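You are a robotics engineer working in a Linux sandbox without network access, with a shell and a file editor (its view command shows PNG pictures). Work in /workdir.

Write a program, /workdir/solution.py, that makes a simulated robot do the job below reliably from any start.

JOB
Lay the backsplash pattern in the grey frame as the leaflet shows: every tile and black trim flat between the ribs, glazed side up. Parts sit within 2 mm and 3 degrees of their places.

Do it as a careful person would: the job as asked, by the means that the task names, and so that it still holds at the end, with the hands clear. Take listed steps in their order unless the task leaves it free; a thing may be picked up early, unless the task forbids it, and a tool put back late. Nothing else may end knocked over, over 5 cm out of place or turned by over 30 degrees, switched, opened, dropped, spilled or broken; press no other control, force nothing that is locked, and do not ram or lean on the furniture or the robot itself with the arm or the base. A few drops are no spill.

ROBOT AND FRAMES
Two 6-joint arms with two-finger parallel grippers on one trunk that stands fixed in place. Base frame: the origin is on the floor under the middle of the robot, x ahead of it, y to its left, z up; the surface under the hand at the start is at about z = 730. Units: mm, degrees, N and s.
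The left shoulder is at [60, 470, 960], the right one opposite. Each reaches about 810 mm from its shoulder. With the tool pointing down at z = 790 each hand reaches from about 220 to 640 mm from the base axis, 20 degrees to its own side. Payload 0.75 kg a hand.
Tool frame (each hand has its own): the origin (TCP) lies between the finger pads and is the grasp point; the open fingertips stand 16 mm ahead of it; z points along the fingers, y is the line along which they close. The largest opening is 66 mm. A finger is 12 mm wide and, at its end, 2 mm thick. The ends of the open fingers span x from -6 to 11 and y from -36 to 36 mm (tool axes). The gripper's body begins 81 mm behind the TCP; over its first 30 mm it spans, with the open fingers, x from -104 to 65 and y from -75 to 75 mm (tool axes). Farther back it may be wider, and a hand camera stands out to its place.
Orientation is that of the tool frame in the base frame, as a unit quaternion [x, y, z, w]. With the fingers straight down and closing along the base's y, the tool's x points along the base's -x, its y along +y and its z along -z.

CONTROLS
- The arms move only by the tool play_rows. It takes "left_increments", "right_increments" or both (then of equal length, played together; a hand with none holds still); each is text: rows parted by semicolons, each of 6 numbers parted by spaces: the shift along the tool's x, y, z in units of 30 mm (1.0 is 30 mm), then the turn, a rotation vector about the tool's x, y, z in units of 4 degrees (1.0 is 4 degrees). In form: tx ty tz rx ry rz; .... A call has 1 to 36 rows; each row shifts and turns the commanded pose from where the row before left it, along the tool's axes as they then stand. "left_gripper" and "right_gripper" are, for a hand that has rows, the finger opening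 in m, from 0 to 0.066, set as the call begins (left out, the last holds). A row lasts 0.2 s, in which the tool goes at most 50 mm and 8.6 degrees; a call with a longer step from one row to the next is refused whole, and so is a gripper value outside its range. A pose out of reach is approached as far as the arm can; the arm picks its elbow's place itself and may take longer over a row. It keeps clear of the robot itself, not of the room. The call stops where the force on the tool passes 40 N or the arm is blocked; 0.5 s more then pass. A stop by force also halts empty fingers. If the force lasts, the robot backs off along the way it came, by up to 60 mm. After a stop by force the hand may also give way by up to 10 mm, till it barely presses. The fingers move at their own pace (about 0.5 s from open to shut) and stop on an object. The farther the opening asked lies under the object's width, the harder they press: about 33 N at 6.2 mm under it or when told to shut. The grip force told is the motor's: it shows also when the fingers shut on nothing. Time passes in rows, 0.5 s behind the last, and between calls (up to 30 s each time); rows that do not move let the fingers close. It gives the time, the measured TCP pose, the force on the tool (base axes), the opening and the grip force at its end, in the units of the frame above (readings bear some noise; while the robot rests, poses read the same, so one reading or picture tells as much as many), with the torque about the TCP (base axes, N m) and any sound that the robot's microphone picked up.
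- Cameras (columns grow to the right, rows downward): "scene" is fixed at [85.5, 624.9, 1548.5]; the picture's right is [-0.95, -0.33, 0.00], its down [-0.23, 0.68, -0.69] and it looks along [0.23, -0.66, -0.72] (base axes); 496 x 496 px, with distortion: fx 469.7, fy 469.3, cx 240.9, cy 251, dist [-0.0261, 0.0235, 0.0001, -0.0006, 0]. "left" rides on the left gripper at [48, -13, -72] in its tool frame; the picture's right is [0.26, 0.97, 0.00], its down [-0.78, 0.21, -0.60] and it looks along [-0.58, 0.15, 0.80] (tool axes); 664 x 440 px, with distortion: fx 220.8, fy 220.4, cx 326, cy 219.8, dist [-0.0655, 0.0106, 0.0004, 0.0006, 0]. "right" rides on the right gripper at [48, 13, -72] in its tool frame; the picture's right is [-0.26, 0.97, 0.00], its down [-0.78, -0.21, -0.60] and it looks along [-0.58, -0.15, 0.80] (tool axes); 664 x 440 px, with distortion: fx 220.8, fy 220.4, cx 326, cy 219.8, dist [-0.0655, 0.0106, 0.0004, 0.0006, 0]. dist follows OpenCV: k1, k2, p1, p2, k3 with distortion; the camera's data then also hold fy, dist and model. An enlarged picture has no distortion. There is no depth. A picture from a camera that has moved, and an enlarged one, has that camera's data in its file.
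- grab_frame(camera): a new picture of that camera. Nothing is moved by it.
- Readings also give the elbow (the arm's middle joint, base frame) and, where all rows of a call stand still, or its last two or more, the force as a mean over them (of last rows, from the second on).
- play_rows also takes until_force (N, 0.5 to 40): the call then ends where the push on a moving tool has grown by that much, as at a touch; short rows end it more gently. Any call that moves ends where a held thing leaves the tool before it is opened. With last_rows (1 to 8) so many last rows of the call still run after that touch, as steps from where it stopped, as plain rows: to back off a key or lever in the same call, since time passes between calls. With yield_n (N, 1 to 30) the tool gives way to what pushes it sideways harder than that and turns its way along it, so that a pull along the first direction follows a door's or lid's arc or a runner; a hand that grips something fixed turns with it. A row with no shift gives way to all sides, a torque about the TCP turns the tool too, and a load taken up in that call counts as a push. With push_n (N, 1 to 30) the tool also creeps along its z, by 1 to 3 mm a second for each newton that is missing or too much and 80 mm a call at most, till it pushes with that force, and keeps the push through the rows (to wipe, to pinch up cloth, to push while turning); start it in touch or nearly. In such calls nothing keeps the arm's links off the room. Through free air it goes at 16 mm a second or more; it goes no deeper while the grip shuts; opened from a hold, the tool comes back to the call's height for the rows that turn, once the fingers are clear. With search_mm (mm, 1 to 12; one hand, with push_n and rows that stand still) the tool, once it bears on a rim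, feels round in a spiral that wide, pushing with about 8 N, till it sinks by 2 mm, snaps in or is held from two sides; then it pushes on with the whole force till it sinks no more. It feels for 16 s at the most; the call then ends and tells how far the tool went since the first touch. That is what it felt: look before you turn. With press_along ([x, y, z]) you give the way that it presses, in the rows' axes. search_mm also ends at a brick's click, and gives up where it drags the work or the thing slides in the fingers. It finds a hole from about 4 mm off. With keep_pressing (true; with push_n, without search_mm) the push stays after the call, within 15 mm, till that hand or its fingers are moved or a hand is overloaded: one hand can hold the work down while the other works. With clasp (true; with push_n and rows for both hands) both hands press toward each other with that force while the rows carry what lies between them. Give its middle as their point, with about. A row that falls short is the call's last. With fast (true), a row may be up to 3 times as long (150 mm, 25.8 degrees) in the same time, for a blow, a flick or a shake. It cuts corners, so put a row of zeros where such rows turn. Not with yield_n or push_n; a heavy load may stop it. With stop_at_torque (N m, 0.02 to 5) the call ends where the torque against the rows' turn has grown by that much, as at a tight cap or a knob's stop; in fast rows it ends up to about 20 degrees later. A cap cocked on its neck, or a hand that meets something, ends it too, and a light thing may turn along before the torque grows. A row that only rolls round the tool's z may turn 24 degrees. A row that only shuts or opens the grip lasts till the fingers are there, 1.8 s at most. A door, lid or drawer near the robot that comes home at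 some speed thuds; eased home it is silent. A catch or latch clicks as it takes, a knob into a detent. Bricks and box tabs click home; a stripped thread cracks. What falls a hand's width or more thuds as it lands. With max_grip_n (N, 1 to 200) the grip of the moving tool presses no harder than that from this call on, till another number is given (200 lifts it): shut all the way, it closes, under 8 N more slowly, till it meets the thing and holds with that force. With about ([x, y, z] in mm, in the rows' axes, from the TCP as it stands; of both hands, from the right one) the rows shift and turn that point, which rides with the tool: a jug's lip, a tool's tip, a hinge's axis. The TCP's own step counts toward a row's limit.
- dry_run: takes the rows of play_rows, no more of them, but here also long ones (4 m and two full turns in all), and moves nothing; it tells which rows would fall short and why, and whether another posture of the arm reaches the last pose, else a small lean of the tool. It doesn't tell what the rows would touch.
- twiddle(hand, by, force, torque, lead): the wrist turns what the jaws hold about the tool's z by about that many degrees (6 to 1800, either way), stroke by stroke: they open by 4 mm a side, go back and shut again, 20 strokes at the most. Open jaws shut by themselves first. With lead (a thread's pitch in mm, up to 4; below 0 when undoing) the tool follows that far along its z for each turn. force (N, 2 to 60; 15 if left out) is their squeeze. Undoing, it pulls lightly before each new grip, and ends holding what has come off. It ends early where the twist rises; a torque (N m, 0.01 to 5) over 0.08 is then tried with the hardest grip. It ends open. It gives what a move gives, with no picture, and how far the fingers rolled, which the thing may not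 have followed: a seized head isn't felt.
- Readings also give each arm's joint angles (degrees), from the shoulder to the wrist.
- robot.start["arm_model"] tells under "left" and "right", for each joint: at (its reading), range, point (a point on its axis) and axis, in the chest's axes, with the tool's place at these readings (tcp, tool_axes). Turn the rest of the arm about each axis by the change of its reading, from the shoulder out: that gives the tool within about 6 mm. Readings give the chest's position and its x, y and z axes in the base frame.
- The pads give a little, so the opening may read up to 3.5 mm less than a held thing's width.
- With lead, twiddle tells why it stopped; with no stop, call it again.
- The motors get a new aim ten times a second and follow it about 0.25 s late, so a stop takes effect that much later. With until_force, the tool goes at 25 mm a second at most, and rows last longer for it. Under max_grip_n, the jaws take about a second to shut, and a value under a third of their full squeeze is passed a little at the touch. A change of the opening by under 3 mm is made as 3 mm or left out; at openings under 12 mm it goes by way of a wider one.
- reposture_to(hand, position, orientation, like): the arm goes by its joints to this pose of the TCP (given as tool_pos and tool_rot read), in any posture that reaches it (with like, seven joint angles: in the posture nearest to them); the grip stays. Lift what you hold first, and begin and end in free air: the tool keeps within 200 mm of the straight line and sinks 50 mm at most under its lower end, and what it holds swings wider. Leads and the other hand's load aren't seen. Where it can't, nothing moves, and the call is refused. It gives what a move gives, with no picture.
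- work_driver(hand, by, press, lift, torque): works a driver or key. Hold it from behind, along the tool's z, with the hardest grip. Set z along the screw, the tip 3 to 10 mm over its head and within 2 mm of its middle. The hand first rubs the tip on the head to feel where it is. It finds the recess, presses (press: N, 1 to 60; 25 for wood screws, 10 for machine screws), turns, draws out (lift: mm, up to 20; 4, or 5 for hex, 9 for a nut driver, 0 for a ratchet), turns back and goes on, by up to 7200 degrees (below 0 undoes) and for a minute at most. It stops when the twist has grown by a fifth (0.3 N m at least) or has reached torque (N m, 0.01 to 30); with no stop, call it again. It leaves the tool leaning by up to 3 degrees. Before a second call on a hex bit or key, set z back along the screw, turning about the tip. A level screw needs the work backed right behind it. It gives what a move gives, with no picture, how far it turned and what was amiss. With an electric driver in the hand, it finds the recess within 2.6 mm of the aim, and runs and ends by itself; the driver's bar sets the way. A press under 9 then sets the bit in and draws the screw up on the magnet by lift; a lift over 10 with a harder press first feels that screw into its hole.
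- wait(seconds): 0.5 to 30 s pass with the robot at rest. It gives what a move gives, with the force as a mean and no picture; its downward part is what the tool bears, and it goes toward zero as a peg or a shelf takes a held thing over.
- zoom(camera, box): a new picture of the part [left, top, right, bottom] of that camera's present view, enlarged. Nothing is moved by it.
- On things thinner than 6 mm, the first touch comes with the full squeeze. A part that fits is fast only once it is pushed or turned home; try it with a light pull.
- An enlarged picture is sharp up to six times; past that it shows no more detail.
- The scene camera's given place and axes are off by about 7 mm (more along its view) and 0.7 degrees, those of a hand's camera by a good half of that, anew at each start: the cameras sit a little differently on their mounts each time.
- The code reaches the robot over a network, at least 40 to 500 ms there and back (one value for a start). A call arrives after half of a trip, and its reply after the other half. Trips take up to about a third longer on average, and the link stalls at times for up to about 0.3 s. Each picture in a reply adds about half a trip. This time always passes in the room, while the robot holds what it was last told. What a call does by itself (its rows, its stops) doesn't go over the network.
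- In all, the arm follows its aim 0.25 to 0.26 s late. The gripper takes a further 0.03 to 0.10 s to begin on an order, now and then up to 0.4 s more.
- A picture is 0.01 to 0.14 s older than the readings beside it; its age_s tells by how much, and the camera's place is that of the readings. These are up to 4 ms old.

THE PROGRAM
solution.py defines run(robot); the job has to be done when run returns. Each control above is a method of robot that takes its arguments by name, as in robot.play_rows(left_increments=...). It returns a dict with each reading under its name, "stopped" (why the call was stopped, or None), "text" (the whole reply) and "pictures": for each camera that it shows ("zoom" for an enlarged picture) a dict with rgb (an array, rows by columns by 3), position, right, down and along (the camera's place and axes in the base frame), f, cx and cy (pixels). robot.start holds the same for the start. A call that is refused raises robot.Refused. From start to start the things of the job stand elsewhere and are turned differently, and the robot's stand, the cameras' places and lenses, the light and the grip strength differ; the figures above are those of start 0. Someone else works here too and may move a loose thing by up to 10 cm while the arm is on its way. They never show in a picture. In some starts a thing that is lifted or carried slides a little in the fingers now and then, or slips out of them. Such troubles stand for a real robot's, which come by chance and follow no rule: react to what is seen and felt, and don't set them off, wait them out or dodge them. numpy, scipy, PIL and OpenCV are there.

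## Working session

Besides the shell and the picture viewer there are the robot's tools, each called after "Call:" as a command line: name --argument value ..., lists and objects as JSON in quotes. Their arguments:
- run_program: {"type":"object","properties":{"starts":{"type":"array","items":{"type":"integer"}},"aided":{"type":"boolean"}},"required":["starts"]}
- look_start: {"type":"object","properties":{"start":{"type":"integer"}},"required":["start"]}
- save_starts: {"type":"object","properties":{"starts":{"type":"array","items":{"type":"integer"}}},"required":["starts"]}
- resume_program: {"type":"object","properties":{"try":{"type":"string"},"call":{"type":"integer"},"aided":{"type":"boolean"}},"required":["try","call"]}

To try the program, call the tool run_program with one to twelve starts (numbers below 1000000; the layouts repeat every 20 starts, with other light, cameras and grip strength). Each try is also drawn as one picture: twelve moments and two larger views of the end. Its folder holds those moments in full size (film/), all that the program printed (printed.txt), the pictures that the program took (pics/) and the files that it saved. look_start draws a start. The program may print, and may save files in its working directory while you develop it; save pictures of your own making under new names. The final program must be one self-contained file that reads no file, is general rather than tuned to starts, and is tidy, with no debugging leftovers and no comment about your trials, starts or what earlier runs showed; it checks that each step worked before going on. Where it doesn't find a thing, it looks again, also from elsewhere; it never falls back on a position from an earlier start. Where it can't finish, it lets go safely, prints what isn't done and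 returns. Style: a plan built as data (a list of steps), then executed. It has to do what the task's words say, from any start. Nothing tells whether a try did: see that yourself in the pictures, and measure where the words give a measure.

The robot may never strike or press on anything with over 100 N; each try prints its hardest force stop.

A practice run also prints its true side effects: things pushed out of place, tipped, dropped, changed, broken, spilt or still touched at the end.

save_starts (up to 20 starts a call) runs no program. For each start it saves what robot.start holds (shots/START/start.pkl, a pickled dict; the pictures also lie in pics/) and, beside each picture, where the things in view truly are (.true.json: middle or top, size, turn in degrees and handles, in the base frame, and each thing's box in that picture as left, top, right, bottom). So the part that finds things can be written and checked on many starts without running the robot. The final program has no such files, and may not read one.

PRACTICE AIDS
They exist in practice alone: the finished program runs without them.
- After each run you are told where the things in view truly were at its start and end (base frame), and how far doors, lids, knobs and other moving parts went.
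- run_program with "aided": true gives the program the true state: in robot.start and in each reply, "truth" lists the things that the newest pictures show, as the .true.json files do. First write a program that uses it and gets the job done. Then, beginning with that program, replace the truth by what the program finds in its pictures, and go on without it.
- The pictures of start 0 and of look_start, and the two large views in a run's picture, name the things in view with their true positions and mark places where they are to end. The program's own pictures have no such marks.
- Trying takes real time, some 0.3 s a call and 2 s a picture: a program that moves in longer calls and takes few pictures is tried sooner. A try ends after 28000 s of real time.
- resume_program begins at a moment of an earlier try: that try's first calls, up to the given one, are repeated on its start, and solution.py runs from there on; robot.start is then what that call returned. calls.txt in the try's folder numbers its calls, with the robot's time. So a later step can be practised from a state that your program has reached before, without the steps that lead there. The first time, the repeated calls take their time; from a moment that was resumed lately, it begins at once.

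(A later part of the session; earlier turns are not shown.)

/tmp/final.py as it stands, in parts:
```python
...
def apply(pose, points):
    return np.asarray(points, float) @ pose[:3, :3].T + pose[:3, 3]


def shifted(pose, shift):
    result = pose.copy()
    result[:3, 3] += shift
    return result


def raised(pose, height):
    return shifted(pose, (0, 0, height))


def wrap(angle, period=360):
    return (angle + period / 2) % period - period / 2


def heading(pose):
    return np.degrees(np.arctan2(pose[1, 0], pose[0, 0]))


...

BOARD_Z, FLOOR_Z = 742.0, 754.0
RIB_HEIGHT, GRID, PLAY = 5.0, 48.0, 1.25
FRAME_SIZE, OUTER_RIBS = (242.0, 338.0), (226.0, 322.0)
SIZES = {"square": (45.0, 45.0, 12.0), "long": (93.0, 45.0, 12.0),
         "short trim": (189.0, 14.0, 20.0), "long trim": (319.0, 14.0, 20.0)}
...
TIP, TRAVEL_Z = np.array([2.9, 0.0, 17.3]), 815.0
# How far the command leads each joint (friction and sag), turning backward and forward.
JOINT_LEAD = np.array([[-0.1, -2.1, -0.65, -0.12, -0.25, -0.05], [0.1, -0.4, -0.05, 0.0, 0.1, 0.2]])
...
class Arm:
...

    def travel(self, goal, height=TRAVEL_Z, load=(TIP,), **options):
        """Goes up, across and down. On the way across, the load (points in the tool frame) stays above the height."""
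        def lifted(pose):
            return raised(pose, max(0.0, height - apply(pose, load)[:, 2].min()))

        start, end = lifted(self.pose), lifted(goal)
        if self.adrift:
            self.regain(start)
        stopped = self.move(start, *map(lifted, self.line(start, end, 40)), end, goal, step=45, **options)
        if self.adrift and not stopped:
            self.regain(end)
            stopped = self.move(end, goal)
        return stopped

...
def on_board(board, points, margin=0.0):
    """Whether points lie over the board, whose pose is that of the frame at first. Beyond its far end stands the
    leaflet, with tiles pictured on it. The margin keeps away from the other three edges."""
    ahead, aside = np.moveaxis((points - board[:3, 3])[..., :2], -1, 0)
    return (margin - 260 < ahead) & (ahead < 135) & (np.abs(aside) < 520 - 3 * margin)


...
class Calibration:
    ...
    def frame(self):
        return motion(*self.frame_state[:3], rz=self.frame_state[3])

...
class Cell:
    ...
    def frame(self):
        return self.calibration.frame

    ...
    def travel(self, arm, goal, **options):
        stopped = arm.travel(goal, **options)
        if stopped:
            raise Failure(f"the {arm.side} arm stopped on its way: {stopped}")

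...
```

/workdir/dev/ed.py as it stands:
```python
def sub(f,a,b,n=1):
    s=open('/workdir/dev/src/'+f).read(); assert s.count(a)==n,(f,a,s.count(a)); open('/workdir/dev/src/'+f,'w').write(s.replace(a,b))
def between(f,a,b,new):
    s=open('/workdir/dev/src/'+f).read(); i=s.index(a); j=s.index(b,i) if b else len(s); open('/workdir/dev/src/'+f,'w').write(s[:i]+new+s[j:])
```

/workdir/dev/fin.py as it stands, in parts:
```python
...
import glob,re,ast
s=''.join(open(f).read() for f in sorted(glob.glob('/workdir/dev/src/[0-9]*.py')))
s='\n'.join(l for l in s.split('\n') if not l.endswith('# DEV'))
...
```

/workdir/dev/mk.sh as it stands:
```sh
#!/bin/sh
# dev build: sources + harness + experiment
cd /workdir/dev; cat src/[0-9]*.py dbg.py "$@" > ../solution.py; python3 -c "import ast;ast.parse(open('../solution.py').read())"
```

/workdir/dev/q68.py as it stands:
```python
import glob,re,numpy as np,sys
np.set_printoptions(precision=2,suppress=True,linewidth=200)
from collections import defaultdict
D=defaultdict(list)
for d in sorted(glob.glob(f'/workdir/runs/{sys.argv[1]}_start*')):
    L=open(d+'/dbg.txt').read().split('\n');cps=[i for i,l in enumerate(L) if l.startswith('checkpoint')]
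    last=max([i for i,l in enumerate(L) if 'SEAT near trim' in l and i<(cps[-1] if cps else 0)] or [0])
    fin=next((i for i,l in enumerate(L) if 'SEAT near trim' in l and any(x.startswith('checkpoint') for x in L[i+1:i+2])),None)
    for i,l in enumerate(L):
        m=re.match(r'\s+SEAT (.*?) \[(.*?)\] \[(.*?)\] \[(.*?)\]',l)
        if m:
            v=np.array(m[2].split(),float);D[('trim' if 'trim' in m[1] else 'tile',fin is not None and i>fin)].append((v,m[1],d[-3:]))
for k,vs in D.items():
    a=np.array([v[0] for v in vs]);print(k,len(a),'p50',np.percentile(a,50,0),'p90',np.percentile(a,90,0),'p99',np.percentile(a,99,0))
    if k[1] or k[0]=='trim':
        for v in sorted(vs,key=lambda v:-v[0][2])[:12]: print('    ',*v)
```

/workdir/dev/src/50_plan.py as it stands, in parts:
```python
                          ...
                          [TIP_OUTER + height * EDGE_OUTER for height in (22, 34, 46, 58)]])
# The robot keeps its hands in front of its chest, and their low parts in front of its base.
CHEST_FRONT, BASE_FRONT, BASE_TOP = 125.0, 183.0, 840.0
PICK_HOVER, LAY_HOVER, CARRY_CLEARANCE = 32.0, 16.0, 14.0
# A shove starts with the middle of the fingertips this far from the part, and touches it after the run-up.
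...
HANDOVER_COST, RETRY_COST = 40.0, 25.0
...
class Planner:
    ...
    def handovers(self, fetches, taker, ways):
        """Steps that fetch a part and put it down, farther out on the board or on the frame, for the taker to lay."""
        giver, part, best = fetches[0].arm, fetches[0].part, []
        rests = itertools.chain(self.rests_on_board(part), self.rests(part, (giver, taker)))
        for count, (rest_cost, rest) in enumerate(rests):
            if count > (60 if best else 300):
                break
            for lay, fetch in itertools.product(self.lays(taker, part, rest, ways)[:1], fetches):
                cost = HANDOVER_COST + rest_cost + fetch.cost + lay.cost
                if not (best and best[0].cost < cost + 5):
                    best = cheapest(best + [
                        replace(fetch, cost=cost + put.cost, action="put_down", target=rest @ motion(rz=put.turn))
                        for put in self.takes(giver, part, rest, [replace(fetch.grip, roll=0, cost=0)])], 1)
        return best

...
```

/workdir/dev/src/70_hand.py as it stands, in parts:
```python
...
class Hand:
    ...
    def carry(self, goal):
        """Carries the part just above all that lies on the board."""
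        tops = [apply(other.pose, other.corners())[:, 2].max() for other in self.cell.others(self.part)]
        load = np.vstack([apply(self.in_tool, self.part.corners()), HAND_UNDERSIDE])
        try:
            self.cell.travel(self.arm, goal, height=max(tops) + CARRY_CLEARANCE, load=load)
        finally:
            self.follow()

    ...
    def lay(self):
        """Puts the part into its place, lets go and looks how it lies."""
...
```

```bash
cd /workdir/dev; cat > /tmp/e.py <<'E'
import sys; sys.path.insert(0,'/workdir/dev')
from ed import *
c='''# The robot keeps its hands in front of its chest, and their low parts in front of its base.
CHEST_FRONT, BASE_FRONT, BASE_TOP = 125.0, 183.0, 840.0
'''
sub('50_plan.py',c,'')
sub('20_arm.py','# How far the command leads each joint',c+'# How far the command leads each joint')
between('20_arm.py','    def travel(','        start, end = lifted','''    def travel(self, goal, height=TRAVEL_Z, load=(TIP,), farthest=np.inf, **options):
        """Goes up, across and down. On the way across, the load (points in the tool frame) stays above the height,
        and its low parts stay between the robot's base and the farthest x."""
        def lifted(pose):
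            pose = raised(pose, max(0.0, height - apply(pose, load)[:, 2].min()))
            xs = [x for x, _, z in apply(pose, load) if z < BASE_TOP] or [BASE_FRONT]
            return shifted(pose, (np.clip(0, BASE_FRONT - min(xs), farthest - max(xs)), 0, 0))

''')
sub('70_hand.py','''        """Carries the part just above all that lies on the board."""
''','''        """Carries the part just above all that lies on the board, and short of the leaflet."""
''')
sub('70_hand.py','''        try:
            self.cell.travel(self.arm, goal, height=max(tops) + CARRY_CLEARANCE, load=load)
''','''        farthest = max(self.cell.board[0, 3], self.cell.frame[0, 3]) + BOARD_AHEAD
        try:
            self.cell.travel(self.arm, goal, height=max(tops) + CARRY_CLEARANCE, load=load, farthest=farthest)
''')
sub('40_world.py','(ahead < 135)','(ahead < BOARD_AHEAD)')
sub('15_job.py','''BOARD_Z, FLOOR_Z = 742.0, 754.0
''','''BOARD_Z, FLOOR_Z = 742.0, 754.0
# How far the board reaches from the frame's middle: toward the robot, away from it, and to either side.
BOARD_BEHIND, BOARD_AHEAD, BOARD_ASIDE = 260.0, 135.0, 520.0
''')
sub('40_world.py','''(margin - 260 < ahead)''','''(margin - BOARD_BEHIND < ahead)''')
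sub('40_world.py','''< 520 - 3 * margin''','''< BOARD_ASIDE - 3 * margin''')
sub('50_plan.py','''                cost = HANDOVER_COST + rest_cost + fetch.cost + lay.cost
''','''                swing = abs(wrap(heading(rest) - heading(part.pose), 180)) * part.is_trim
                cost = HANDOVER_COST + rest_cost + fetch.cost + lay.cost + swing / 4
''')
E
python3 /tmp/e.py; python3 fin.py /tmp/final.py; grep -n "def handovers" -A18 src/50_plan.py; cat t12.py | head -40
```

```text
1962 lines; long: []
284:    def handovers(self, fetches, taker, ways):
285-        """Steps that fetch a part and put it down, farther out on the board or on the frame, for the taker to lay."""
286-        giver, part, best = fetches[0].arm, fetches[0].part, []
287-        rests = itertools.chain(self.rests_on_board(part), self.rests(part, (giver, taker)))
288-        for count, (rest_cost, rest) in enumerate(rests):
289-            if count > (60 if best else 300):
290-                break
291-            for lay, fetch in itertools.product(self.lays(taker, part, rest, ways)[:1], fetches):
292-                swing = abs(wrap(heading(rest) - heading(part.pose), 180)) * part.is_trim
293-                cost = HANDOVER_COST + rest_cost + fetch.cost + lay.cost + swing / 4
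294-                if not (best and best[0].cost < cost + 5):
295-                    best = cheapest(best + [
296-                        replace(fetch, cost=cost + put.cost, action="put_down", target=rest @ motion(rz=put.turn))
297-                        for put in self.takes(giver, part, rest, [replace(fetch.grip, roll=0, cost=0)])], 1)
298-        return best
299-
300-    def stand_ups(self, part, place):
301-        """Steps that hold a fallen trim out to the other hand, which takes it by its sides and puts it down."""
302-        standing, steps = replace(part, fallen=0), []
from t10 import *
def order(F): return sorted(LEAFLET[0],key=lambda p:abs((F@p.pose)[1,3]))+PLACES[6:]
if __name__=='__main__':
  arms={h:Arm(FakeRobot(shot(0)),h) for h in SIDES}
  for fx,fy,*fa in eval(sys.argv[1]):
    F,P=world(fx,fy,*fa);print('==',fx,fy);T=time.time()
    for place in order(F)[:int(sys.argv[2])]:
        t=time.time();out=play(arms,F,P,place);print(f'{place.name[-15:]:10s} {time.time()-t:4.1f}s',out)
```

```bash
cd /workdir/dev; ./mk.sh
```

```text
(no output)
```

Call:
run_program --starts '[200,202,332,386,323,346,343,399,324,372,380,353]' --aided true

```text
start 200: the program ran to its end; ended at 935 s after 655 calls; force stops 0; side effects: none; picture: runs/034_start200/film.png
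truly, at the start (base frame, mm): setting frame middle [405.0, -60.0, 750.0], turned -90.0 degrees; long tile middle [355.0, 179.0, 748.0], turned 3.0 degrees; long tile middle [355.0, 345.0, 748.0], turned -2.0 degrees; long tile middle [473.0, 262.0, 748.0], turned 0.0 degrees; long tile middle [237.0, 179.0, 748.0], turned 2.0 degrees; square tile middle [396.0, -371.0, 748.0], turned -119.0 degrees; long tile middle [355.0, 262.0, 748.0], turned 3.0 degrees; long tile middle [473.0, 179.0, 748.0], turned -2.0 degrees; long tile middle [237.0, 262.0, 748.0], turned 0.0 degrees; long tile middle [473.0, 345.0, 748.0], turned 2.0 degrees; square tile middle [315.0, -465.0, 748.0], turned -93.0 degrees; square tile middle [235.0, -385.0, 748.0], turned -87.0 degrees; square tile middle [395.0, -465.0, 748.0], turned -92.0 degrees; square tile middle [485.0, -373.0, 748.0], turned 118.0 degrees; square tile middle [235.0, -465.0, 748.0], turned -88.0 degrees; square tile middle [475.0, -465.0, 748.0], turned -93.0 degrees
truly, at the end (base frame, mm): setting frame middle [405.0, -60.0, 750.0], turned -90.0 degrees; long tile middle [333.0, -11.0, 760.0], turned -90.0 degrees; long tile middle [357.0, -84.0, 760.0], turned -180.0 degrees; long tile middle [357.0, 60.0, 760.0], turned 0.0 degrees; long tile middle [333.0, -156.0, 760.0], turned 91.0 degrees; square tile middle [381.0, -132.0, 760.0], turned 0.0 degrees; long tile middle [429.0, -108.0, 760.0], turned -90.0 degrees; long tile middle [405.0, -36.0, 760.0], turned 0.0 degrees; long tile middle [405.0, -180.0, 760.0], turned 180.0 degrees; long tile middle [429.0, 36.0, 760.0], turned -90.0 degrees; square tile middle [381.0, 12.0, 760.0], turned 0.0 degrees; square tile middle [477.0, -179.0, 760.0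], turned 0.0 degrees; square tile middle [477.0, 12.0, 760.0], turned 0.0 degrees; square tile middle [477.0, -35.0, 760.0], turned 90.0 degrees; square tile middle [477.0, -83.0, 760.0], turned 0.0 degrees; square tile middle [477.0, -131.0, 760.0], turned 0.0 degrees
calls 655 s 1125

start 202: the program ran to its end; ended at 1198 s after 858 calls; force stops 0; side effects: none; picture: runs/034_start202/film.png
truly, at the start (base frame, mm): setting frame middle [455.0, 90.0, 750.0], turned -90.0 degrees; long tile middle [405.0, 329.0, 748.0], turned 3.0 degrees; long tile middle [405.0, 495.0, 748.0], turned -2.0 degrees; long tile middle [523.0, 412.0, 748.0], turned 0.0 degrees; long tile middle [287.0, 329.0, 748.0], turned 2.0 degrees; square tile middle [445.0, -235.0, 748.0], turned -93.0 degrees; long tile middle [405.0, 412.0, 748.0], turned 3.0 degrees; long tile middle [523.0, 329.0, 748.0], turned -2.0 degrees; long tile middle [287.0, 412.0, 748.0], turned 0.0 degrees; long tile middle [537.0, 497.0, 748.0], turned -7.0 degrees; square tile middle [365.0, -315.0, 748.0], turned -93.0 degrees; square tile middle [268.0, -226.0, 748.0], turned 174.0 degrees; square tile middle [445.0, -315.0, 748.0], turned -92.0 degrees; square tile middle [525.0, -235.0, 748.0], turned -90.0 degrees; square tile middle [285.0, -315.0, 748.0], turned -88.0 degrees; square tile middle [525.0, -315.0, 748.0], turned -93.0 degrees
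truly, at the end (base frame, mm): setting frame middle [455.0, 90.0, 750.0], turned -90.0 degrees; long tile middle [383.0, 138.0, 760.0], turned -90.0 degrees; long tile middle [407.0, 66.0, 760.0], turned 0.0 degrees; long tile middle [407.0, 210.0, 760.0], turned 0.0 degrees; long tile middle [383.0, -6.0, 760.0], turned -90.0 degrees; square tile middle [431.0, 162.0, 760.0], turned 0.0 degrees; long tile middle [479.0, 186.0, 760.0], turned -90.0 degrees; long tile middle [455.0, 114.0, 760.0], turned 0.0 degrees; long tile middle [455.0, -30.0, 760.0], turned 180.0 degrees; long tile middle [479.0, 42.0, 760.0], turned -90.0 degrees; square tile middle [431.0, 18.0, 760.0], turned -90.0 degrees; square tile middle [527.0, 114.0, 760.0], turned 90.0 degrees; square tile middle [527.0, 161.0, 760.0], turned -90.0 degrees; square tile middle [527.0, -30.0, 760.0], turned -90.0 degrees; square tile middle [527.0, 17.0, 760.0], turned 0.0 degrees; square tile middle [527.0, 65.0, 760.0], turned -90.0 degrees
calls 858 s 1363

start 332: the program ran to its end; ended at 1078 s after 731 calls; force stops 0; side effects: none; picture: runs/034_start332/film.png
truly, at the start (base frame, mm): setting frame middle [455.0, -10.0, 750.0], turned -90.0 degrees; long tile middle [405.0, 229.0, 748.0], turned 3.0 degrees; long tile middle [405.0, 395.0, 748.0], turned -2.0 degrees; long tile middle [523.0, 312.0, 748.0], turned 0.0 degrees; long tile middle [287.0, 229.0, 748.0], turned 2.0 degrees; square tile middle [451.0, -329.0, 748.0], turned -106.0 degrees; long tile middle [405.0, 312.0, 748.0], turned 3.0 degrees; long tile middle [537.0, 221.0, 748.0], turned -159.0 degrees; long tile middle [287.0, 312.0, 748.0], turned 0.0 degrees; long tile middle [523.0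, 395.0, 748.0], turned 2.0 degrees; square tile middle [365.0, -415.0, 748.0], turned -93.0 degrees; square tile middle [277.0, -351.0, 748.0], turned -99.0 degrees; square tile middle [445.0, -415.0, 748.0], turned -92.0 degrees; square tile middle [543.0, -344.0, 748.0], turned 177.0 degrees; square tile middle [285.0, -415.0, 748.0], turned -88.0 degrees; square tile middle [533.0, -425.0, 748.0], turned -158.0 degrees
truly, at the end (base frame, mm): setting frame middle [455.0, -10.0, 750.0], turned -90.0 degrees; long tile middle [383.0, 38.0, 760.0], turned -90.0 degrees; long tile middle [407.0, 110.0, 760.0], turned 0.0 degrees; long tile middle [455.0, 14.0, 760.0], turned 0.0 degrees; long tile middle [383.0, -106.0, 760.0], turned -90.0 degrees; square tile middle [431.0, 61.0, 760.0], turned 0.0 degrees; long tile middle [479.0, -58.0, 760.0], turned -90.0 degrees; long tile middle [455.0, -130.0, 760.0], turned 0.0 degrees; long tile middle [407.0, -34.0, 760.0], turned 180.0 degrees; long tile middle [479.0, 86.0, 760.0], turned -90.0 degrees; square tile middle [431.0, -82.0, 760.0], turned 1.0 degrees; square tile middle [527.0, 109.0, 760.0], turned -90.0 degrees; square tile middle [527.0, -83.0, 760.0], turned -91.0 degrees; square tile middle [527.0, 14.0, 760.0], turned -90.0 degrees; square tile middle [526.0, -130.0, 760.0], turned 0.0 degrees; square tile middle [527.0, 61.0, 760.0], turned -90.0 degrees
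calls 731 s 1255

start 386: the program ran to its end; ended at 1216 s after 715 calls; force stops 0; side effects: none; picture: runs/034_start386/film.png
truly, at the start (base frame, mm): setting frame middle [405.0, -60.0, 750.0], turned -90.0 degrees; long tile middle [355.0, 179.0, 748.0], turned 3.0 degrees; long tile middle [355.0, 345.0, 748.0], turned -2.0 degrees; long tile middle [473.0, 262.0, 748.0], turned 0.0 degrees; long tile middle [237.0, 179.0, 748.0], turned 2.0 degrees; square tile middle [395.0, -385.0, 748.0], turned -93.0 degrees; long tile middle [355.0, 262.0, 748.0], turned 3.0 degrees; long tile middle [473.0, 179.0, 748.0], turned -2.0 degrees; long tile middle [237.0, 262.0, 748.0], turned 0.0 degrees; long tile middle [462.0, 356.0, 748.0], turned -87.0 degrees; square tile middle [315.0, -465.0, 748.0], turned -93.0 degrees; square tile middle [235.0, -385.0, 748.0], turned -87.0 degrees; square tile middle [382.0, -474.0, 748.0], turned 114.0 degrees; square tile middle [475.0, -385.0, 748.0], turned -90.0 degrees; square tile middle [235.0, -465.0, 748.0], turned -88.0 degrees; square tile middle [475.0, -465.0, 748.0], turned -93.0 degrees
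truly, at the end (base frame, mm): setting frame middle [405.0, -60.0, 750.0], turned -90.0 degrees; long tile middle [430.0, 36.0, 760.0], turned -90.0 degrees; long tile middle [357.0, -84.0, 760.0], turned 180.0 degrees; long tile middle [357.0, 60.0, 760.0], turned 0.0 degrees; long tile middle [333.0, -156.0, 760.0], turned -90.0 degrees; square tile middle [381.0, 12.0, 760.0], turned 0.0 degrees; long tile middle [333.0, -12.0, 760.0], turned -90.0 degrees; long tile middle [405.0, -36.0, 760.0], turned 0.0 degrees; long tile middle [405.0, -180.0, 760.0], turned 0.0 degrees; long tile middle [429.0, -108.0, 760.0], turned -90.0 degrees; square tile middle [382.0, -132.0, 760.0], turned -90.0 degrees; square tile middle [477.0, -180.0, 760.0], turned 0.0 degrees; square tile middle [477.0, -132.0, 760.0], turned -180.0 degrees; square tile middle [477.0, -36.0, 760.0], turned -90.0 degrees; square tile middle [477.0, -84.0, 760.0], turned 1.0 degrees; square tile middle [477.0, 12.0, 760.0], turned 0.0 degrees
calls 715 s 1367

start 323: the program ran to its end; ended at 1187 s after 775 calls; force stops 0; side effects: none; picture: runs/034_start323/film.png
truly, at the start (base frame, mm): setting frame middle [405.0, 40.0, 750.0], turned -90.0 degrees; long tile middle [355.0, 279.0, 748.0], turned 3.0 degrees; long tile middle [355.0, 445.0, 748.0], turned -2.0 degrees; long tile middle [473.0, 362.0, 748.0], turned 0.0 degrees; long tile middle [237.0, 279.0, 748.0], turned 2.0 degrees; square tile middle [407.0, -271.0, 748.0], turned -122.0 degrees; long tile middle [355.0, 362.0, 748.0], turned 3.0 degrees; long tile middle [473.0, 279.0, 748.0], turned -2.0 degrees; long tile middle [237.0, 362.0, 748.0], turned 0.0 degrees; long tile middle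 [473.0, 445.0, 748.0], turned 2.0 degrees; square tile middle [315.0, -365.0, 748.0], turned -93.0 degrees; square tile middle [235.0, -285.0, 748.0], turned -87.0 degrees; square tile middle [395.0, -365.0, 748.0], turned -92.0 degrees; square tile middle [475.0, -285.0, 748.0], turned -90.0 degrees; square tile middle [235.0, -365.0, 748.0], turned -88.0 degrees; square tile middle [475.0, -365.0, 748.0], turned -93.0 degrees
truly, at the end (base frame, mm): setting frame middle [405.0, 40.0, 750.0], turned -90.0 degrees; long tile middle [429.0, -8.0, 760.0], turned -90.0 degrees; long tile middle [357.0, 16.0, 760.0], turned 0.0 degrees; long tile middle [357.0, 160.0, 760.0], turned 0.0 degrees; long tile middle [333.0, -56.0, 760.0], turned -89.0 degrees; square tile middle [381.0, 112.0, 760.0], turned -90.0 degrees; long tile middle [333.0, 88.0, 760.0], turned -90.0 degrees; long tile middle [405.0, 64.0, 760.0], turned 0.0 degrees; long tile middle [405.0, -80.0, 760.0], turned 179.0 degrees; long tile middle [429.0, 136.0, 760.0], turned -90.0 degrees; square tile middle [381.0, -32.0, 760.0], turned 0.0 degrees; square tile middle [477.0, 160.0, 760.0], turned 0.0 degrees; square tile middle [477.0, 112.0, 760.0], turned 0.0 degrees; square tile middle [477.0, 16.0, 760.0], turned -1.0 degrees; square tile middle [477.0, -80.0, 760.0], turned 0.0 degrees; square tile middle [477.0, -32.0, 760.0], turned -90.0 degrees
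calls 775 s 1312

start 346: the program ran to its end; ended at 1062 s after 789 calls; force stops 0; side effects: none; picture: runs/034_start346/film.png
truly, at the start (base frame, mm): setting frame middle [405.0, -60.0, 750.0], turned -90.0 degrees; long tile middle [355.0, 179.0, 748.0], turned 3.0 degrees; long tile middle [355.0, 345.0, 748.0], turned -2.0 degrees; long tile middle [473.0, 262.0, 748.0], turned 0.0 degrees; long tile middle [237.0, 179.0, 748.0], turned 2.0 degrees; square tile middle [395.0, -385.0, 748.0], turned -93.0 degrees; long tile middle [355.0, 262.0, 748.0], turned 3.0 degrees; long tile middle [473.0, 179.0, 748.0], turned -2.0 degrees; long tile middle [237.0, 262.0, 748.0], turned 0.0 degrees; long tile middle [462.0, 356.0, 748.0], turned -87.0 degrees; square tile middle [315.0, -465.0, 748.0], turned -93.0 degrees; square tile middle [235.0, -385.0, 748.0], turned -87.0 degrees; square tile middle [382.0, -474.0, 748.0], turned 114.0 degrees; square tile middle [475.0, -385.0, 748.0], turned -90.0 degrees; square tile middle [235.0, -465.0, 748.0], turned -88.0 degrees; square tile middle [475.0, -465.0, 748.0], turned -93.0 degrees
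truly, at the end (base frame, mm): setting frame middle [405.0, -60.0, 750.0], turned -90.0 degrees; long tile middle [429.0, 36.0, 760.0], turned -90.0 degrees; long tile middle [357.0, -84.0, 760.0], turned 180.0 degrees; long tile middle [357.0, 60.0, 760.0], turned 0.0 degrees; long tile middle [333.0, -156.0, 760.0], turned 90.0 degrees; square tile middle [381.0, 12.0, 760.0], turned 0.0 degrees; long tile middle [333.0, -12.0, 760.0], turned -90.0 degrees; long tile middle [405.0, -36.0, 760.0], turned 0.0 degrees; long tile middle [405.0, -180.0, 760.0], turned 0.0 degrees; long tile middle [430.0, -108.0, 760.0], turned -90.0 degrees; square tile middle [381.0, -132.0, 760.0], turned 0.0 degrees; square tile middle [477.0, -180.0, 760.0], turned 0.0 degrees; square tile middle [477.0, -132.0, 760.0], turned -180.0 degrees; square tile middle [477.0, -36.0, 760.0], turned -90.0 degrees; square tile middle [477.0, -84.0, 760.0], turned 0.0 degrees; square tile middle [477.0, 12.0, 760.0], turned -1.0 degrees
calls 789 s 1231

start 343: the program ran to its end; ended at 1080 s after 806 calls; force stops 0; side effects: none; picture: runs/034_start343/film.png
truly, at the start (base frame, mm): setting frame middle [405.0, 40.0, 750.0], turned -90.0 degrees; long tile middle [355.0, 279.0, 748.0], turned 3.0 degrees; long tile middle [355.0, 445.0, 748.0], turned -2.0 degrees; long tile middle [473.0, 362.0, 748.0], turned 0.0 degrees; long tile middle [237.0, 279.0, 748.0], turned 2.0 degrees; square tile middle [407.0, -271.0, 748.0], turned -122.0 degrees; long tile middle [355.0, 362.0, 748.0], turned 3.0 degrees; long tile middle [473.0, 279.0, 748.0], turned -2.0 degrees; long tile middle [237.0, 362.0, 748.0], turned 0.0 degrees; long tile middle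 [473.0, 445.0, 748.0], turned 2.0 degrees; square tile middle [315.0, -365.0, 748.0], turned -93.0 degrees; square tile middle [235.0, -285.0, 748.0], turned -87.0 degrees; square tile middle [395.0, -365.0, 748.0], turned -92.0 degrees; square tile middle [475.0, -285.0, 748.0], turned -90.0 degrees; square tile middle [235.0, -365.0, 748.0], turned -88.0 degrees; square tile middle [475.0, -365.0, 748.0], turned -93.0 degrees
truly, at the end (base frame, mm): setting frame middle [405.0, 40.0, 750.0], turned -90.0 degrees; long tile middle [429.0, -8.0, 760.0], turned -90.0 degrees; long tile middle [357.0, 160.0, 760.0], turned -180.0 degrees; long tile middle [357.0, 16.0, 760.0], turned 0.0 degrees; long tile middle [333.0, -56.0, 760.0], turned -90.0 degrees; square tile middle [381.0, 111.0, 760.0], turned -90.0 degrees; long tile middle [333.0, 88.0, 760.0], turned -90.0 degrees; long tile middle [405.0, 64.0, 760.0], turned 0.0 degrees; long tile middle [405.0, -80.0, 760.0], turned 180.0 degrees; long tile middle [429.0, 136.0, 760.0], turned -90.0 degrees; square tile middle [381.0, -32.0, 760.0], turned 0.0 degrees; square tile middle [477.0, 160.0, 760.0], turned -1.0 degrees; square tile middle [477.0, 15.0, 760.0], turned 0.0 degrees; square tile middle [477.0, -80.0, 760.0], turned 0.0 degrees; square tile middle [477.0, -32.0, 760.0], turned -91.0 degrees; square tile middle [477.0, 63.0, 760.0], turned -90.0 degrees
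calls 806 s 1245

start 399: the program ran to its end; ended at 1238 s after 712 calls; force stops 0; side effects: none; picture: runs/034_start399/film.png
truly, at the start (base frame, mm): setting frame middle [505.0, -10.0, 750.0], turned -90.0 degrees; long tile middle [455.0, 229.0, 748.0], turned 3.0 degrees; long tile middle [455.0, 395.0, 748.0], turned -2.0 degrees; long tile middle [573.0, 312.0, 748.0], turned 0.0 degrees; long tile middle [337.0, 229.0, 748.0], turned 2.0 degrees; square tile middle [498.0, -327.0, 748.0], turned 67.0 degrees; long tile middle [455.0, 312.0, 748.0], turned 3.0 degrees; long tile middle [573.0, 229.0, 748.0], turned -2.0 degrees; long tile middle [337.0, 312.0, 748.0], turned 0.0 degrees; long tile middle [573.0, 410.0, 748.0], turned 82.0 degrees; square tile middle [415.0, -415.0, 748.0], turned -93.0 degrees; square tile middle [350.0, -322.0, 748.0], turned 70.0 degrees; square tile middle [495.0, -415.0, 748.0], turned -92.0 degrees; square tile middle [575.0, -335.0, 748.0], turned -90.0 degrees; square tile middle [335.0, -415.0, 748.0], turned -88.0 degrees; square tile middle [575.0, -415.0, 748.0], turned -93.0 degrees
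truly, at the end (base frame, mm): setting frame middle [505.0, -10.0, 750.0], turned -90.0 degrees; long tile middle [529.0, 86.0, 760.0], turned -90.0 degrees; long tile middle [457.0, -34.0, 760.0], turned 179.0 degrees; long tile middle [457.0, 110.0, 760.0], turned 0.0 degrees; long tile middle [529.0, -58.0, 760.0], turned -90.0 degrees; square tile middle [481.0, 62.0, 760.0], turned 180.0 degrees; long tile middle [433.0, 38.0, 760.0], turned -90.0 degrees; long tile middle [505.0, 14.0, 760.0], turned 0.0 degrees; long tile middle [505.0, -130.0, 760.0], turned 180.0 degrees; long tile middle [433.0, -106.0, 760.0], turned -90.0 degrees; square tile middle [481.0, -82.0, 760.0], turned -90.0 degrees; square tile middle [577.0, 109.0, 760.0], turned 90.0 degrees; square tile middle [578.0, 62.0, 760.0], turned 0.0 degrees; square tile middle [577.0, 14.0, 760.0], turned -90.0 degrees; square tile middle [577.0, -130.0, 760.0], turned -90.0 degrees; square tile middle [577.0, -82.0, 760.0], turned -90.0 degrees
calls 712 s 1358

start 324: the program ran to its end; ended at 994 s after 756 calls; force stops 0; side effects: none; picture: runs/034_start324/film.png
truly, at the start (base frame, mm): setting frame middle [555.0, 90.0, 750.0], turned -90.0 degrees; long tile middle [505.0, 329.0, 748.0], turned 3.0 degrees; long tile middle [505.0, 495.0, 748.0], turned -2.0 degrees; long tile middle [635.0, 408.0, 748.0], turned -167.0 degrees; long tile middle [387.0, 329.0, 748.0], turned 2.0 degrees; square tile middle [551.0, -255.0, 748.0], turned -5.0 degrees; long tile middle [505.0, 412.0, 748.0], turned 3.0 degrees; long tile middle [623.0, 329.0, 748.0], turned -2.0 degrees; long tile middle [387.0, 412.0, 748.0], turned 0.0 degrees; long tile middle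 [623.0, 495.0, 748.0], turned 2.0 degrees; square tile middle [465.0, -315.0, 748.0], turned -93.0 degrees; square tile middle [393.0, -247.0, 748.0], turned 46.0 degrees; square tile middle [539.0, -323.0, 748.0], turned -6.0 degrees; square tile middle [625.0, -235.0, 748.0], turned -90.0 degrees; square tile middle [385.0, -315.0, 748.0], turned -88.0 degrees; square tile middle [625.0, -315.0, 748.0], turned -93.0 degrees
truly, at the end (base frame, mm): setting frame middle [555.0, 90.0, 750.0], turned -90.0 degrees; long tile middle [579.0, 185.0, 760.0], turned -90.0 degrees; long tile middle [555.0, -30.0, 760.0], turned 180.0 degrees; long tile middle [507.0, 66.0, 760.0], turned 180.0 degrees; long tile middle [482.0, -6.0, 760.0], turned -90.0 degrees; square tile middle [530.0, 18.0, 760.0], turned 90.0 degrees; long tile middle [483.0, 138.0, 760.0], turned -90.0 degrees; long tile middle [554.0, 114.0, 760.0], turned 0.0 degrees; long tile middle [507.0, 210.0, 760.0], turned 0.0 degrees; long tile middle [579.0, 42.0, 760.0], turned -90.0 degrees; square tile middle [531.0, 162.0, 760.0], turned 0.0 degrees; square tile middle [626.0, 66.0, 760.0], turned 90.0 degrees; square tile middle [627.0, 17.0, 760.0], turned 91.0 degrees; square tile middle [627.0, -31.0, 760.0], turned -90.0 degrees; square tile middle [626.0, 114.0, 760.0], turned 0.0 degrees; square tile middle [626.0, 162.0, 760.0], turned 0.0 degrees
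calls 756 s 1150

start 372: the program ran to its end; ended at 1105 s after 712 calls; force stops 0; side effects: none; picture: runs/034_start372/film.png
truly, at the start (base frame, mm): setting frame middle [455.0, -10.0, 750.0], turned -90.0 degrees; long tile middle [405.0, 229.0, 748.0], turned 3.0 degrees; long tile middle [405.0, 395.0, 748.0], turned -2.0 degrees; long tile middle [523.0, 312.0, 748.0], turned 0.0 degrees; long tile middle [287.0, 229.0, 748.0], turned 2.0 degrees; square tile middle [451.0, -329.0, 748.0], turned -106.0 degrees; long tile middle [405.0, 312.0, 748.0], turned 3.0 degrees; long tile middle [537.0, 221.0, 748.0], turned -159.0 degrees; long tile middle [287.0, 312.0, 748.0], turned 0.0 degrees; long tile middle [523.0, 395.0, 748.0], turned 2.0 degrees; square tile middle [365.0, -415.0, 748.0], turned -93.0 degrees; square tile middle [277.0, -351.0, 748.0], turned -99.0 degrees; square tile middle [445.0, -415.0, 748.0], turned -92.0 degrees; square tile middle [543.0, -344.0, 748.0], turned 177.0 degrees; square tile middle [285.0, -415.0, 748.0], turned -88.0 degrees; square tile middle [533.0, -425.0, 748.0], turned -158.0 degrees
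truly, at the end (base frame, mm): setting frame middle [455.0, -10.0, 750.0], turned -90.0 degrees; long tile middle [383.0, 38.0, 760.0], turned -90.0 degrees; long tile middle [407.0, 110.0, 760.0], turned 0.0 degrees; long tile middle [455.0, 14.0, 760.0], turned 0.0 degrees; long tile middle [383.0, -106.0, 760.0], turned -90.0 degrees; square tile middle [431.0, 62.0, 760.0], turned 0.0 degrees; long tile middle [479.0, -58.0, 760.0], turned -90.0 degrees; long tile middle [455.0, -130.0, 760.0], turned 0.0 degrees; long tile middle [407.0, -34.0, 760.0], turned 180.0 degrees; long tile middle [479.0, 86.0, 760.0], turned -90.0 degrees; square tile middle [431.0, -82.0, 760.0], turned 0.0 degrees; square tile middle [527.0, 109.0, 760.0], turned -90.0 degrees; square tile middle [526.0, -82.0, 760.0], turned -90.0 degrees; square tile middle [527.0, 13.0, 760.0], turned -90.0 degrees; square tile middle [526.0, -130.0, 760.0], turned 0.0 degrees; square tile middle [527.0, 62.0, 760.0], turned -90.0 degrees
calls 712 s 1266

start 380: the program ran to its end; ended at 1129 s after 731 calls; force stops 0; side effects: none; picture: runs/034_start380/film.png
truly, at the start (base frame, mm): setting frame middle [405.0, -60.0, 750.0], turned -90.0 degrees; long tile middle [355.0, 179.0, 748.0], turned 3.0 degrees; long tile middle [355.0, 345.0, 748.0], turned -2.0 degrees; long tile middle [473.0, 262.0, 748.0], turned 0.0 degrees; long tile middle [237.0, 179.0, 748.0], turned 2.0 degrees; square tile middle [396.0, -371.0, 748.0], turned -119.0 degrees; long tile middle [355.0, 262.0, 748.0], turned 3.0 degrees; long tile middle [473.0, 179.0, 748.0], turned -2.0 degrees; long tile middle [237.0, 262.0, 748.0], turned 0.0 degrees; long tile middle [473.0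, 345.0, 748.0], turned 2.0 degrees; square tile middle [315.0, -465.0, 748.0], turned -93.0 degrees; square tile middle [235.0, -385.0, 748.0], turned -87.0 degrees; square tile middle [395.0, -465.0, 748.0], turned -92.0 degrees; square tile middle [485.0, -373.0, 748.0], turned 118.0 degrees; square tile middle [235.0, -465.0, 748.0], turned -88.0 degrees; square tile middle [475.0, -465.0, 748.0], turned -93.0 degrees
truly, at the end (base frame, mm): setting frame middle [405.0, -60.0, 750.0], turned -90.0 degrees; long tile middle [333.0, -12.0, 760.0], turned -89.0 degrees; long tile middle [357.0, -84.0, 760.0], turned 180.0 degrees; long tile middle [357.0, 60.0, 760.0], turned 0.0 degrees; long tile middle [333.0, -156.0, 760.0], turned 90.0 degrees; square tile middle [381.0, -131.0, 760.0], turned 0.0 degrees; long tile middle [429.0, -108.0, 760.0], turned -89.0 degrees; long tile middle [405.0, -35.0, 760.0], turned 0.0 degrees; long tile middle [405.0, -180.0, 760.0], turned 0.0 degrees; long tile middle [429.0, 36.0, 760.0], turned -90.0 degrees; square tile middle [381.0, 12.0, 760.0], turned 0.0 degrees; square tile middle [477.0, -180.0, 760.0], turned 0.0 degrees; square tile middle [477.0, 12.0, 760.0], turned 1.0 degrees; square tile middle [477.0, -36.0, 760.0], turned 90.0 degrees; square tile middle [477.0, -84.0, 760.0], turned -1.0 degrees; square tile middle [477.0, -132.0, 760.0], turned 0.0 degrees
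calls 731 s 1286

start 353: the program ran to its end; ended at 1138 s after 806 calls; force stops 0; side effects: none; picture: runs/034_start353/film.png
truly, at the start (base frame, mm): setting frame middle [555.0, 40.0, 750.0], turned -90.0 degrees; long tile middle [505.0, 279.0, 748.0], turned 3.0 degrees; long tile middle [505.0, 445.0, 748.0], turned -2.0 degrees; long tile middle [623.0, 362.0, 748.0], turned 0.0 degrees; long tile middle [387.0, 279.0, 748.0], turned 2.0 degrees; square tile middle [545.0, -285.0, 748.0], turned -93.0 degrees; long tile middle [505.0, 362.0, 748.0], turned 3.0 degrees; long tile middle [623.0, 279.0, 748.0], turned -2.0 degrees; long tile middle [387.0, 362.0, 748.0], turned 0.0 degrees; long tile middle [605.0, 452.0, 748.0], turned -71.0 degrees; square tile middle [464.0, -378.0, 748.0], turned -155.0 degrees; square tile middle [385.0, -285.0, 748.0], turned -87.0 degrees; square tile middle [545.0, -365.0, 748.0], turned -92.0 degrees; square tile middle [625.0, -285.0, 748.0], turned -90.0 degrees; square tile middle [385.0, -365.0, 748.0], turned -88.0 degrees; square tile middle [614.0, -383.0, 748.0], turned -72.0 degrees
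truly, at the end (base frame, mm): setting frame middle [555.0, 39.0, 750.0], turned -90.0 degrees; long tile middle [579.0, 135.0, 760.0], turned -90.0 degrees; long tile middle [555.0, 63.0, 760.0], turned 0.0 degrees; long tile middle [554.0, -81.0, 760.0], turned -180.0 degrees; long tile middle [578.0, -9.0, 760.0], turned -90.0 degrees; square tile middle [530.0, -33.0, 760.0], turned -90.0 degrees; long tile middle [482.0, 87.0, 760.0], turned -90.0 degrees; long tile middle [507.0, 15.0, 760.0], turned 0.0 degrees; long tile middle [507.0, 160.0, 760.0], turned 0.0 degrees; long tile middle [483.0, -56.0, 760.0], turned -90.0 degrees; square tile middle [531.0, 111.0, 760.0], turned 0.0 degrees; square tile middle [626.0, 16.0, 760.0], turned 0.0 degrees; square tile middle [626.0, 111.0, 760.0], turned 0.0 degrees; square tile middle [626.0, -80.0, 760.0], turned -90.0 degrees; square tile middle [626.0, 63.0, 760.0], turned 0.0 degrees; square tile middle [626.0, -33.0, 760.0], turned -91.0 degrees
calls 806 s 1326
```

```bash
cd /workdir/dev; python3 dig.py 34; python3 q68.py 034 | grep -v "^     "
```

```text
== 034_start200 ['calls 655 real s 1125 robot s 934.7'] ['checkpoint 17 call 653']
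== 034_start202 ['calls 858 real s 1363 robot s 1198.2'] ['checkpoint 17 call 856']
   blue square r1c6 lay:r@31 <the part is no longer where it was seen> lay:r@48
   left trim put_down:r@561 SLIP! <slip> clear_away:r@589 <the part is not where it should be> put_down:r@628 lay:l@642 shove:l@667
   right trim stand_up:r@677 SLIP! <slip> stand_up:r@701 lay:r@729 shove:r@752
== 034_start323 ['calls 775 real s 1312 robot s 1186.9'] ['checkpoint 17 call 773']
   green long r3c4 lay:l@350 SLIP! <slip> lay:l@369
   white long r4c5 lay:l@472 SLIP! <slip> lay:r@495
== 034_start324 ['calls 756 real s 1150 robot s 993.8'] ['checkpoint 17 call 754']
   white long r2c1 lay:l@268 SLIP! <slip> lay:l@291
== 034_start332 ['calls 731 real s 1255 robot s 1078.1'] ['checkpoint 17 call 729']
== 034_start343 ['calls 806 real s 1245 robot s 1079.5'] ['checkpoint 15 call 729']
   white long r2c1 lay:l@314 SLIP! <slip> lay:l@335
   green long r3c1 lay:l@380 SLIP! <slip> shove:l@402 put_down:l@412 lay:l@426
   near trim put_down:r@729 lay:l@756 SLIP! <slip> <<Could not lay the near trim: no part for the near trim is within reach. Not done: lay the near trim,>>
== 034_start346 ['calls 789 real s 1231 robot s 1061.5'] ['checkpoint 17 call 787']
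   far trim lay:r@546 shove:r@577 shove:r@587
== 034_start353 ['calls 806 real s 1326 robot s 1138.3'] ['checkpoint 17 call 804']
   blue square r1c1 put_down:r@194 <the part is no longer where it was seen> put_down:r@212 lay:l@228
   far trim lay:l@540 put_down:l@566 lay:l@582 shove:l@606
== 034_start372 ['calls 712 real s 1266 robot s 1104.6'] ['checkpoint 17 call 710']
   far trim lay:r@453 lay:r@484 shove:l@506
== 034_start380 ['calls 731 real s 1286 robot s 1129.2'] ['checkpoint 17 call 729']
   blue square r1c1 lay:r@77 <the part is no longer where it was seen> lay:r@92
   left trim lay:l@495 <the part is no longer where it was seen> lay:r@526 SLIP! <slip> lay:r@545 shove:l@571
== 034_start386 ['calls 715 real s 1367 robot s 1215.5'] ['checkpoint 17 call 713']
   blue square r1c1 lay:r@82 <the frame is no longer where it was seen> lay:r@104
   white long r4c5 lay:l@422 <the part is no longer where it was seen> lay:l@438
   left trim lay:r@499 lay:l@527 shove:l@552
== 034_start399 ['calls 712 real s 1358 robot s 1237.3'] ['checkpoint 17 call 710']
   blue square r1c1 put_down:r@154 <the part is no longer where it was seen> put_down:r@167 lay:l@183
('tile', False) 196 p50 [0.41 0.36 0.68] p90 [1.15 0.59 1.38] p99 [1.66 0.86 2.51]
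('trim', False) 98 p50 [10.84  0.77  5.5 ] p90 [66.16  2.12  7.86] p99 [113.4    4.19   8.61]
('tile', True) 176 p50 [0.36 0.41 0.37] p90 [0.85 0.7  0.74] p99 [1.53 1.04 1.16]
('trim', True) 44 p50 [0.32 0.56 0.58] p90 [0.82 0.98 0.89] p99 [1.47 1.54 1.69]
```

```bash
cd /workdir; ls; ls dev/src; wc -l dev/src/*; ls -d */034* tries/034* 2>/dev/null
```

```text
dev
pics
runs
shots
solution.py
start0
v
00_head.py
10_geom.py
15_job.py
20_arm.py
30_view.py
40_world.py
45_parts.py
47_frame.py
50_plan.py
60_cell.py
70_hand.py
80_run.py
    18 dev/src/00_head.py
    72 dev/src/10_geom.py
    61 dev/src/15_job.py
   218 dev/src/20_arm.py
   246 dev/src/30_view.py
    30 dev/src/40_world.py
   240 dev/src/45_parts.py
   102 dev/src/47_frame.py
   400 dev/src/50_plan.py
   230 dev/src/60_cell.py
   300 dev/src/70_hand.py
    65 dev/src/80_run.py
  1982 total
runs/034_start200
runs/034_start202
runs/034_start323
runs/034_start324
runs/034_start332
runs/034_start343
runs/034_start346
runs/034_start353
runs/034_start372
runs/034_start380
runs/034_start386
runs/034_start399
```

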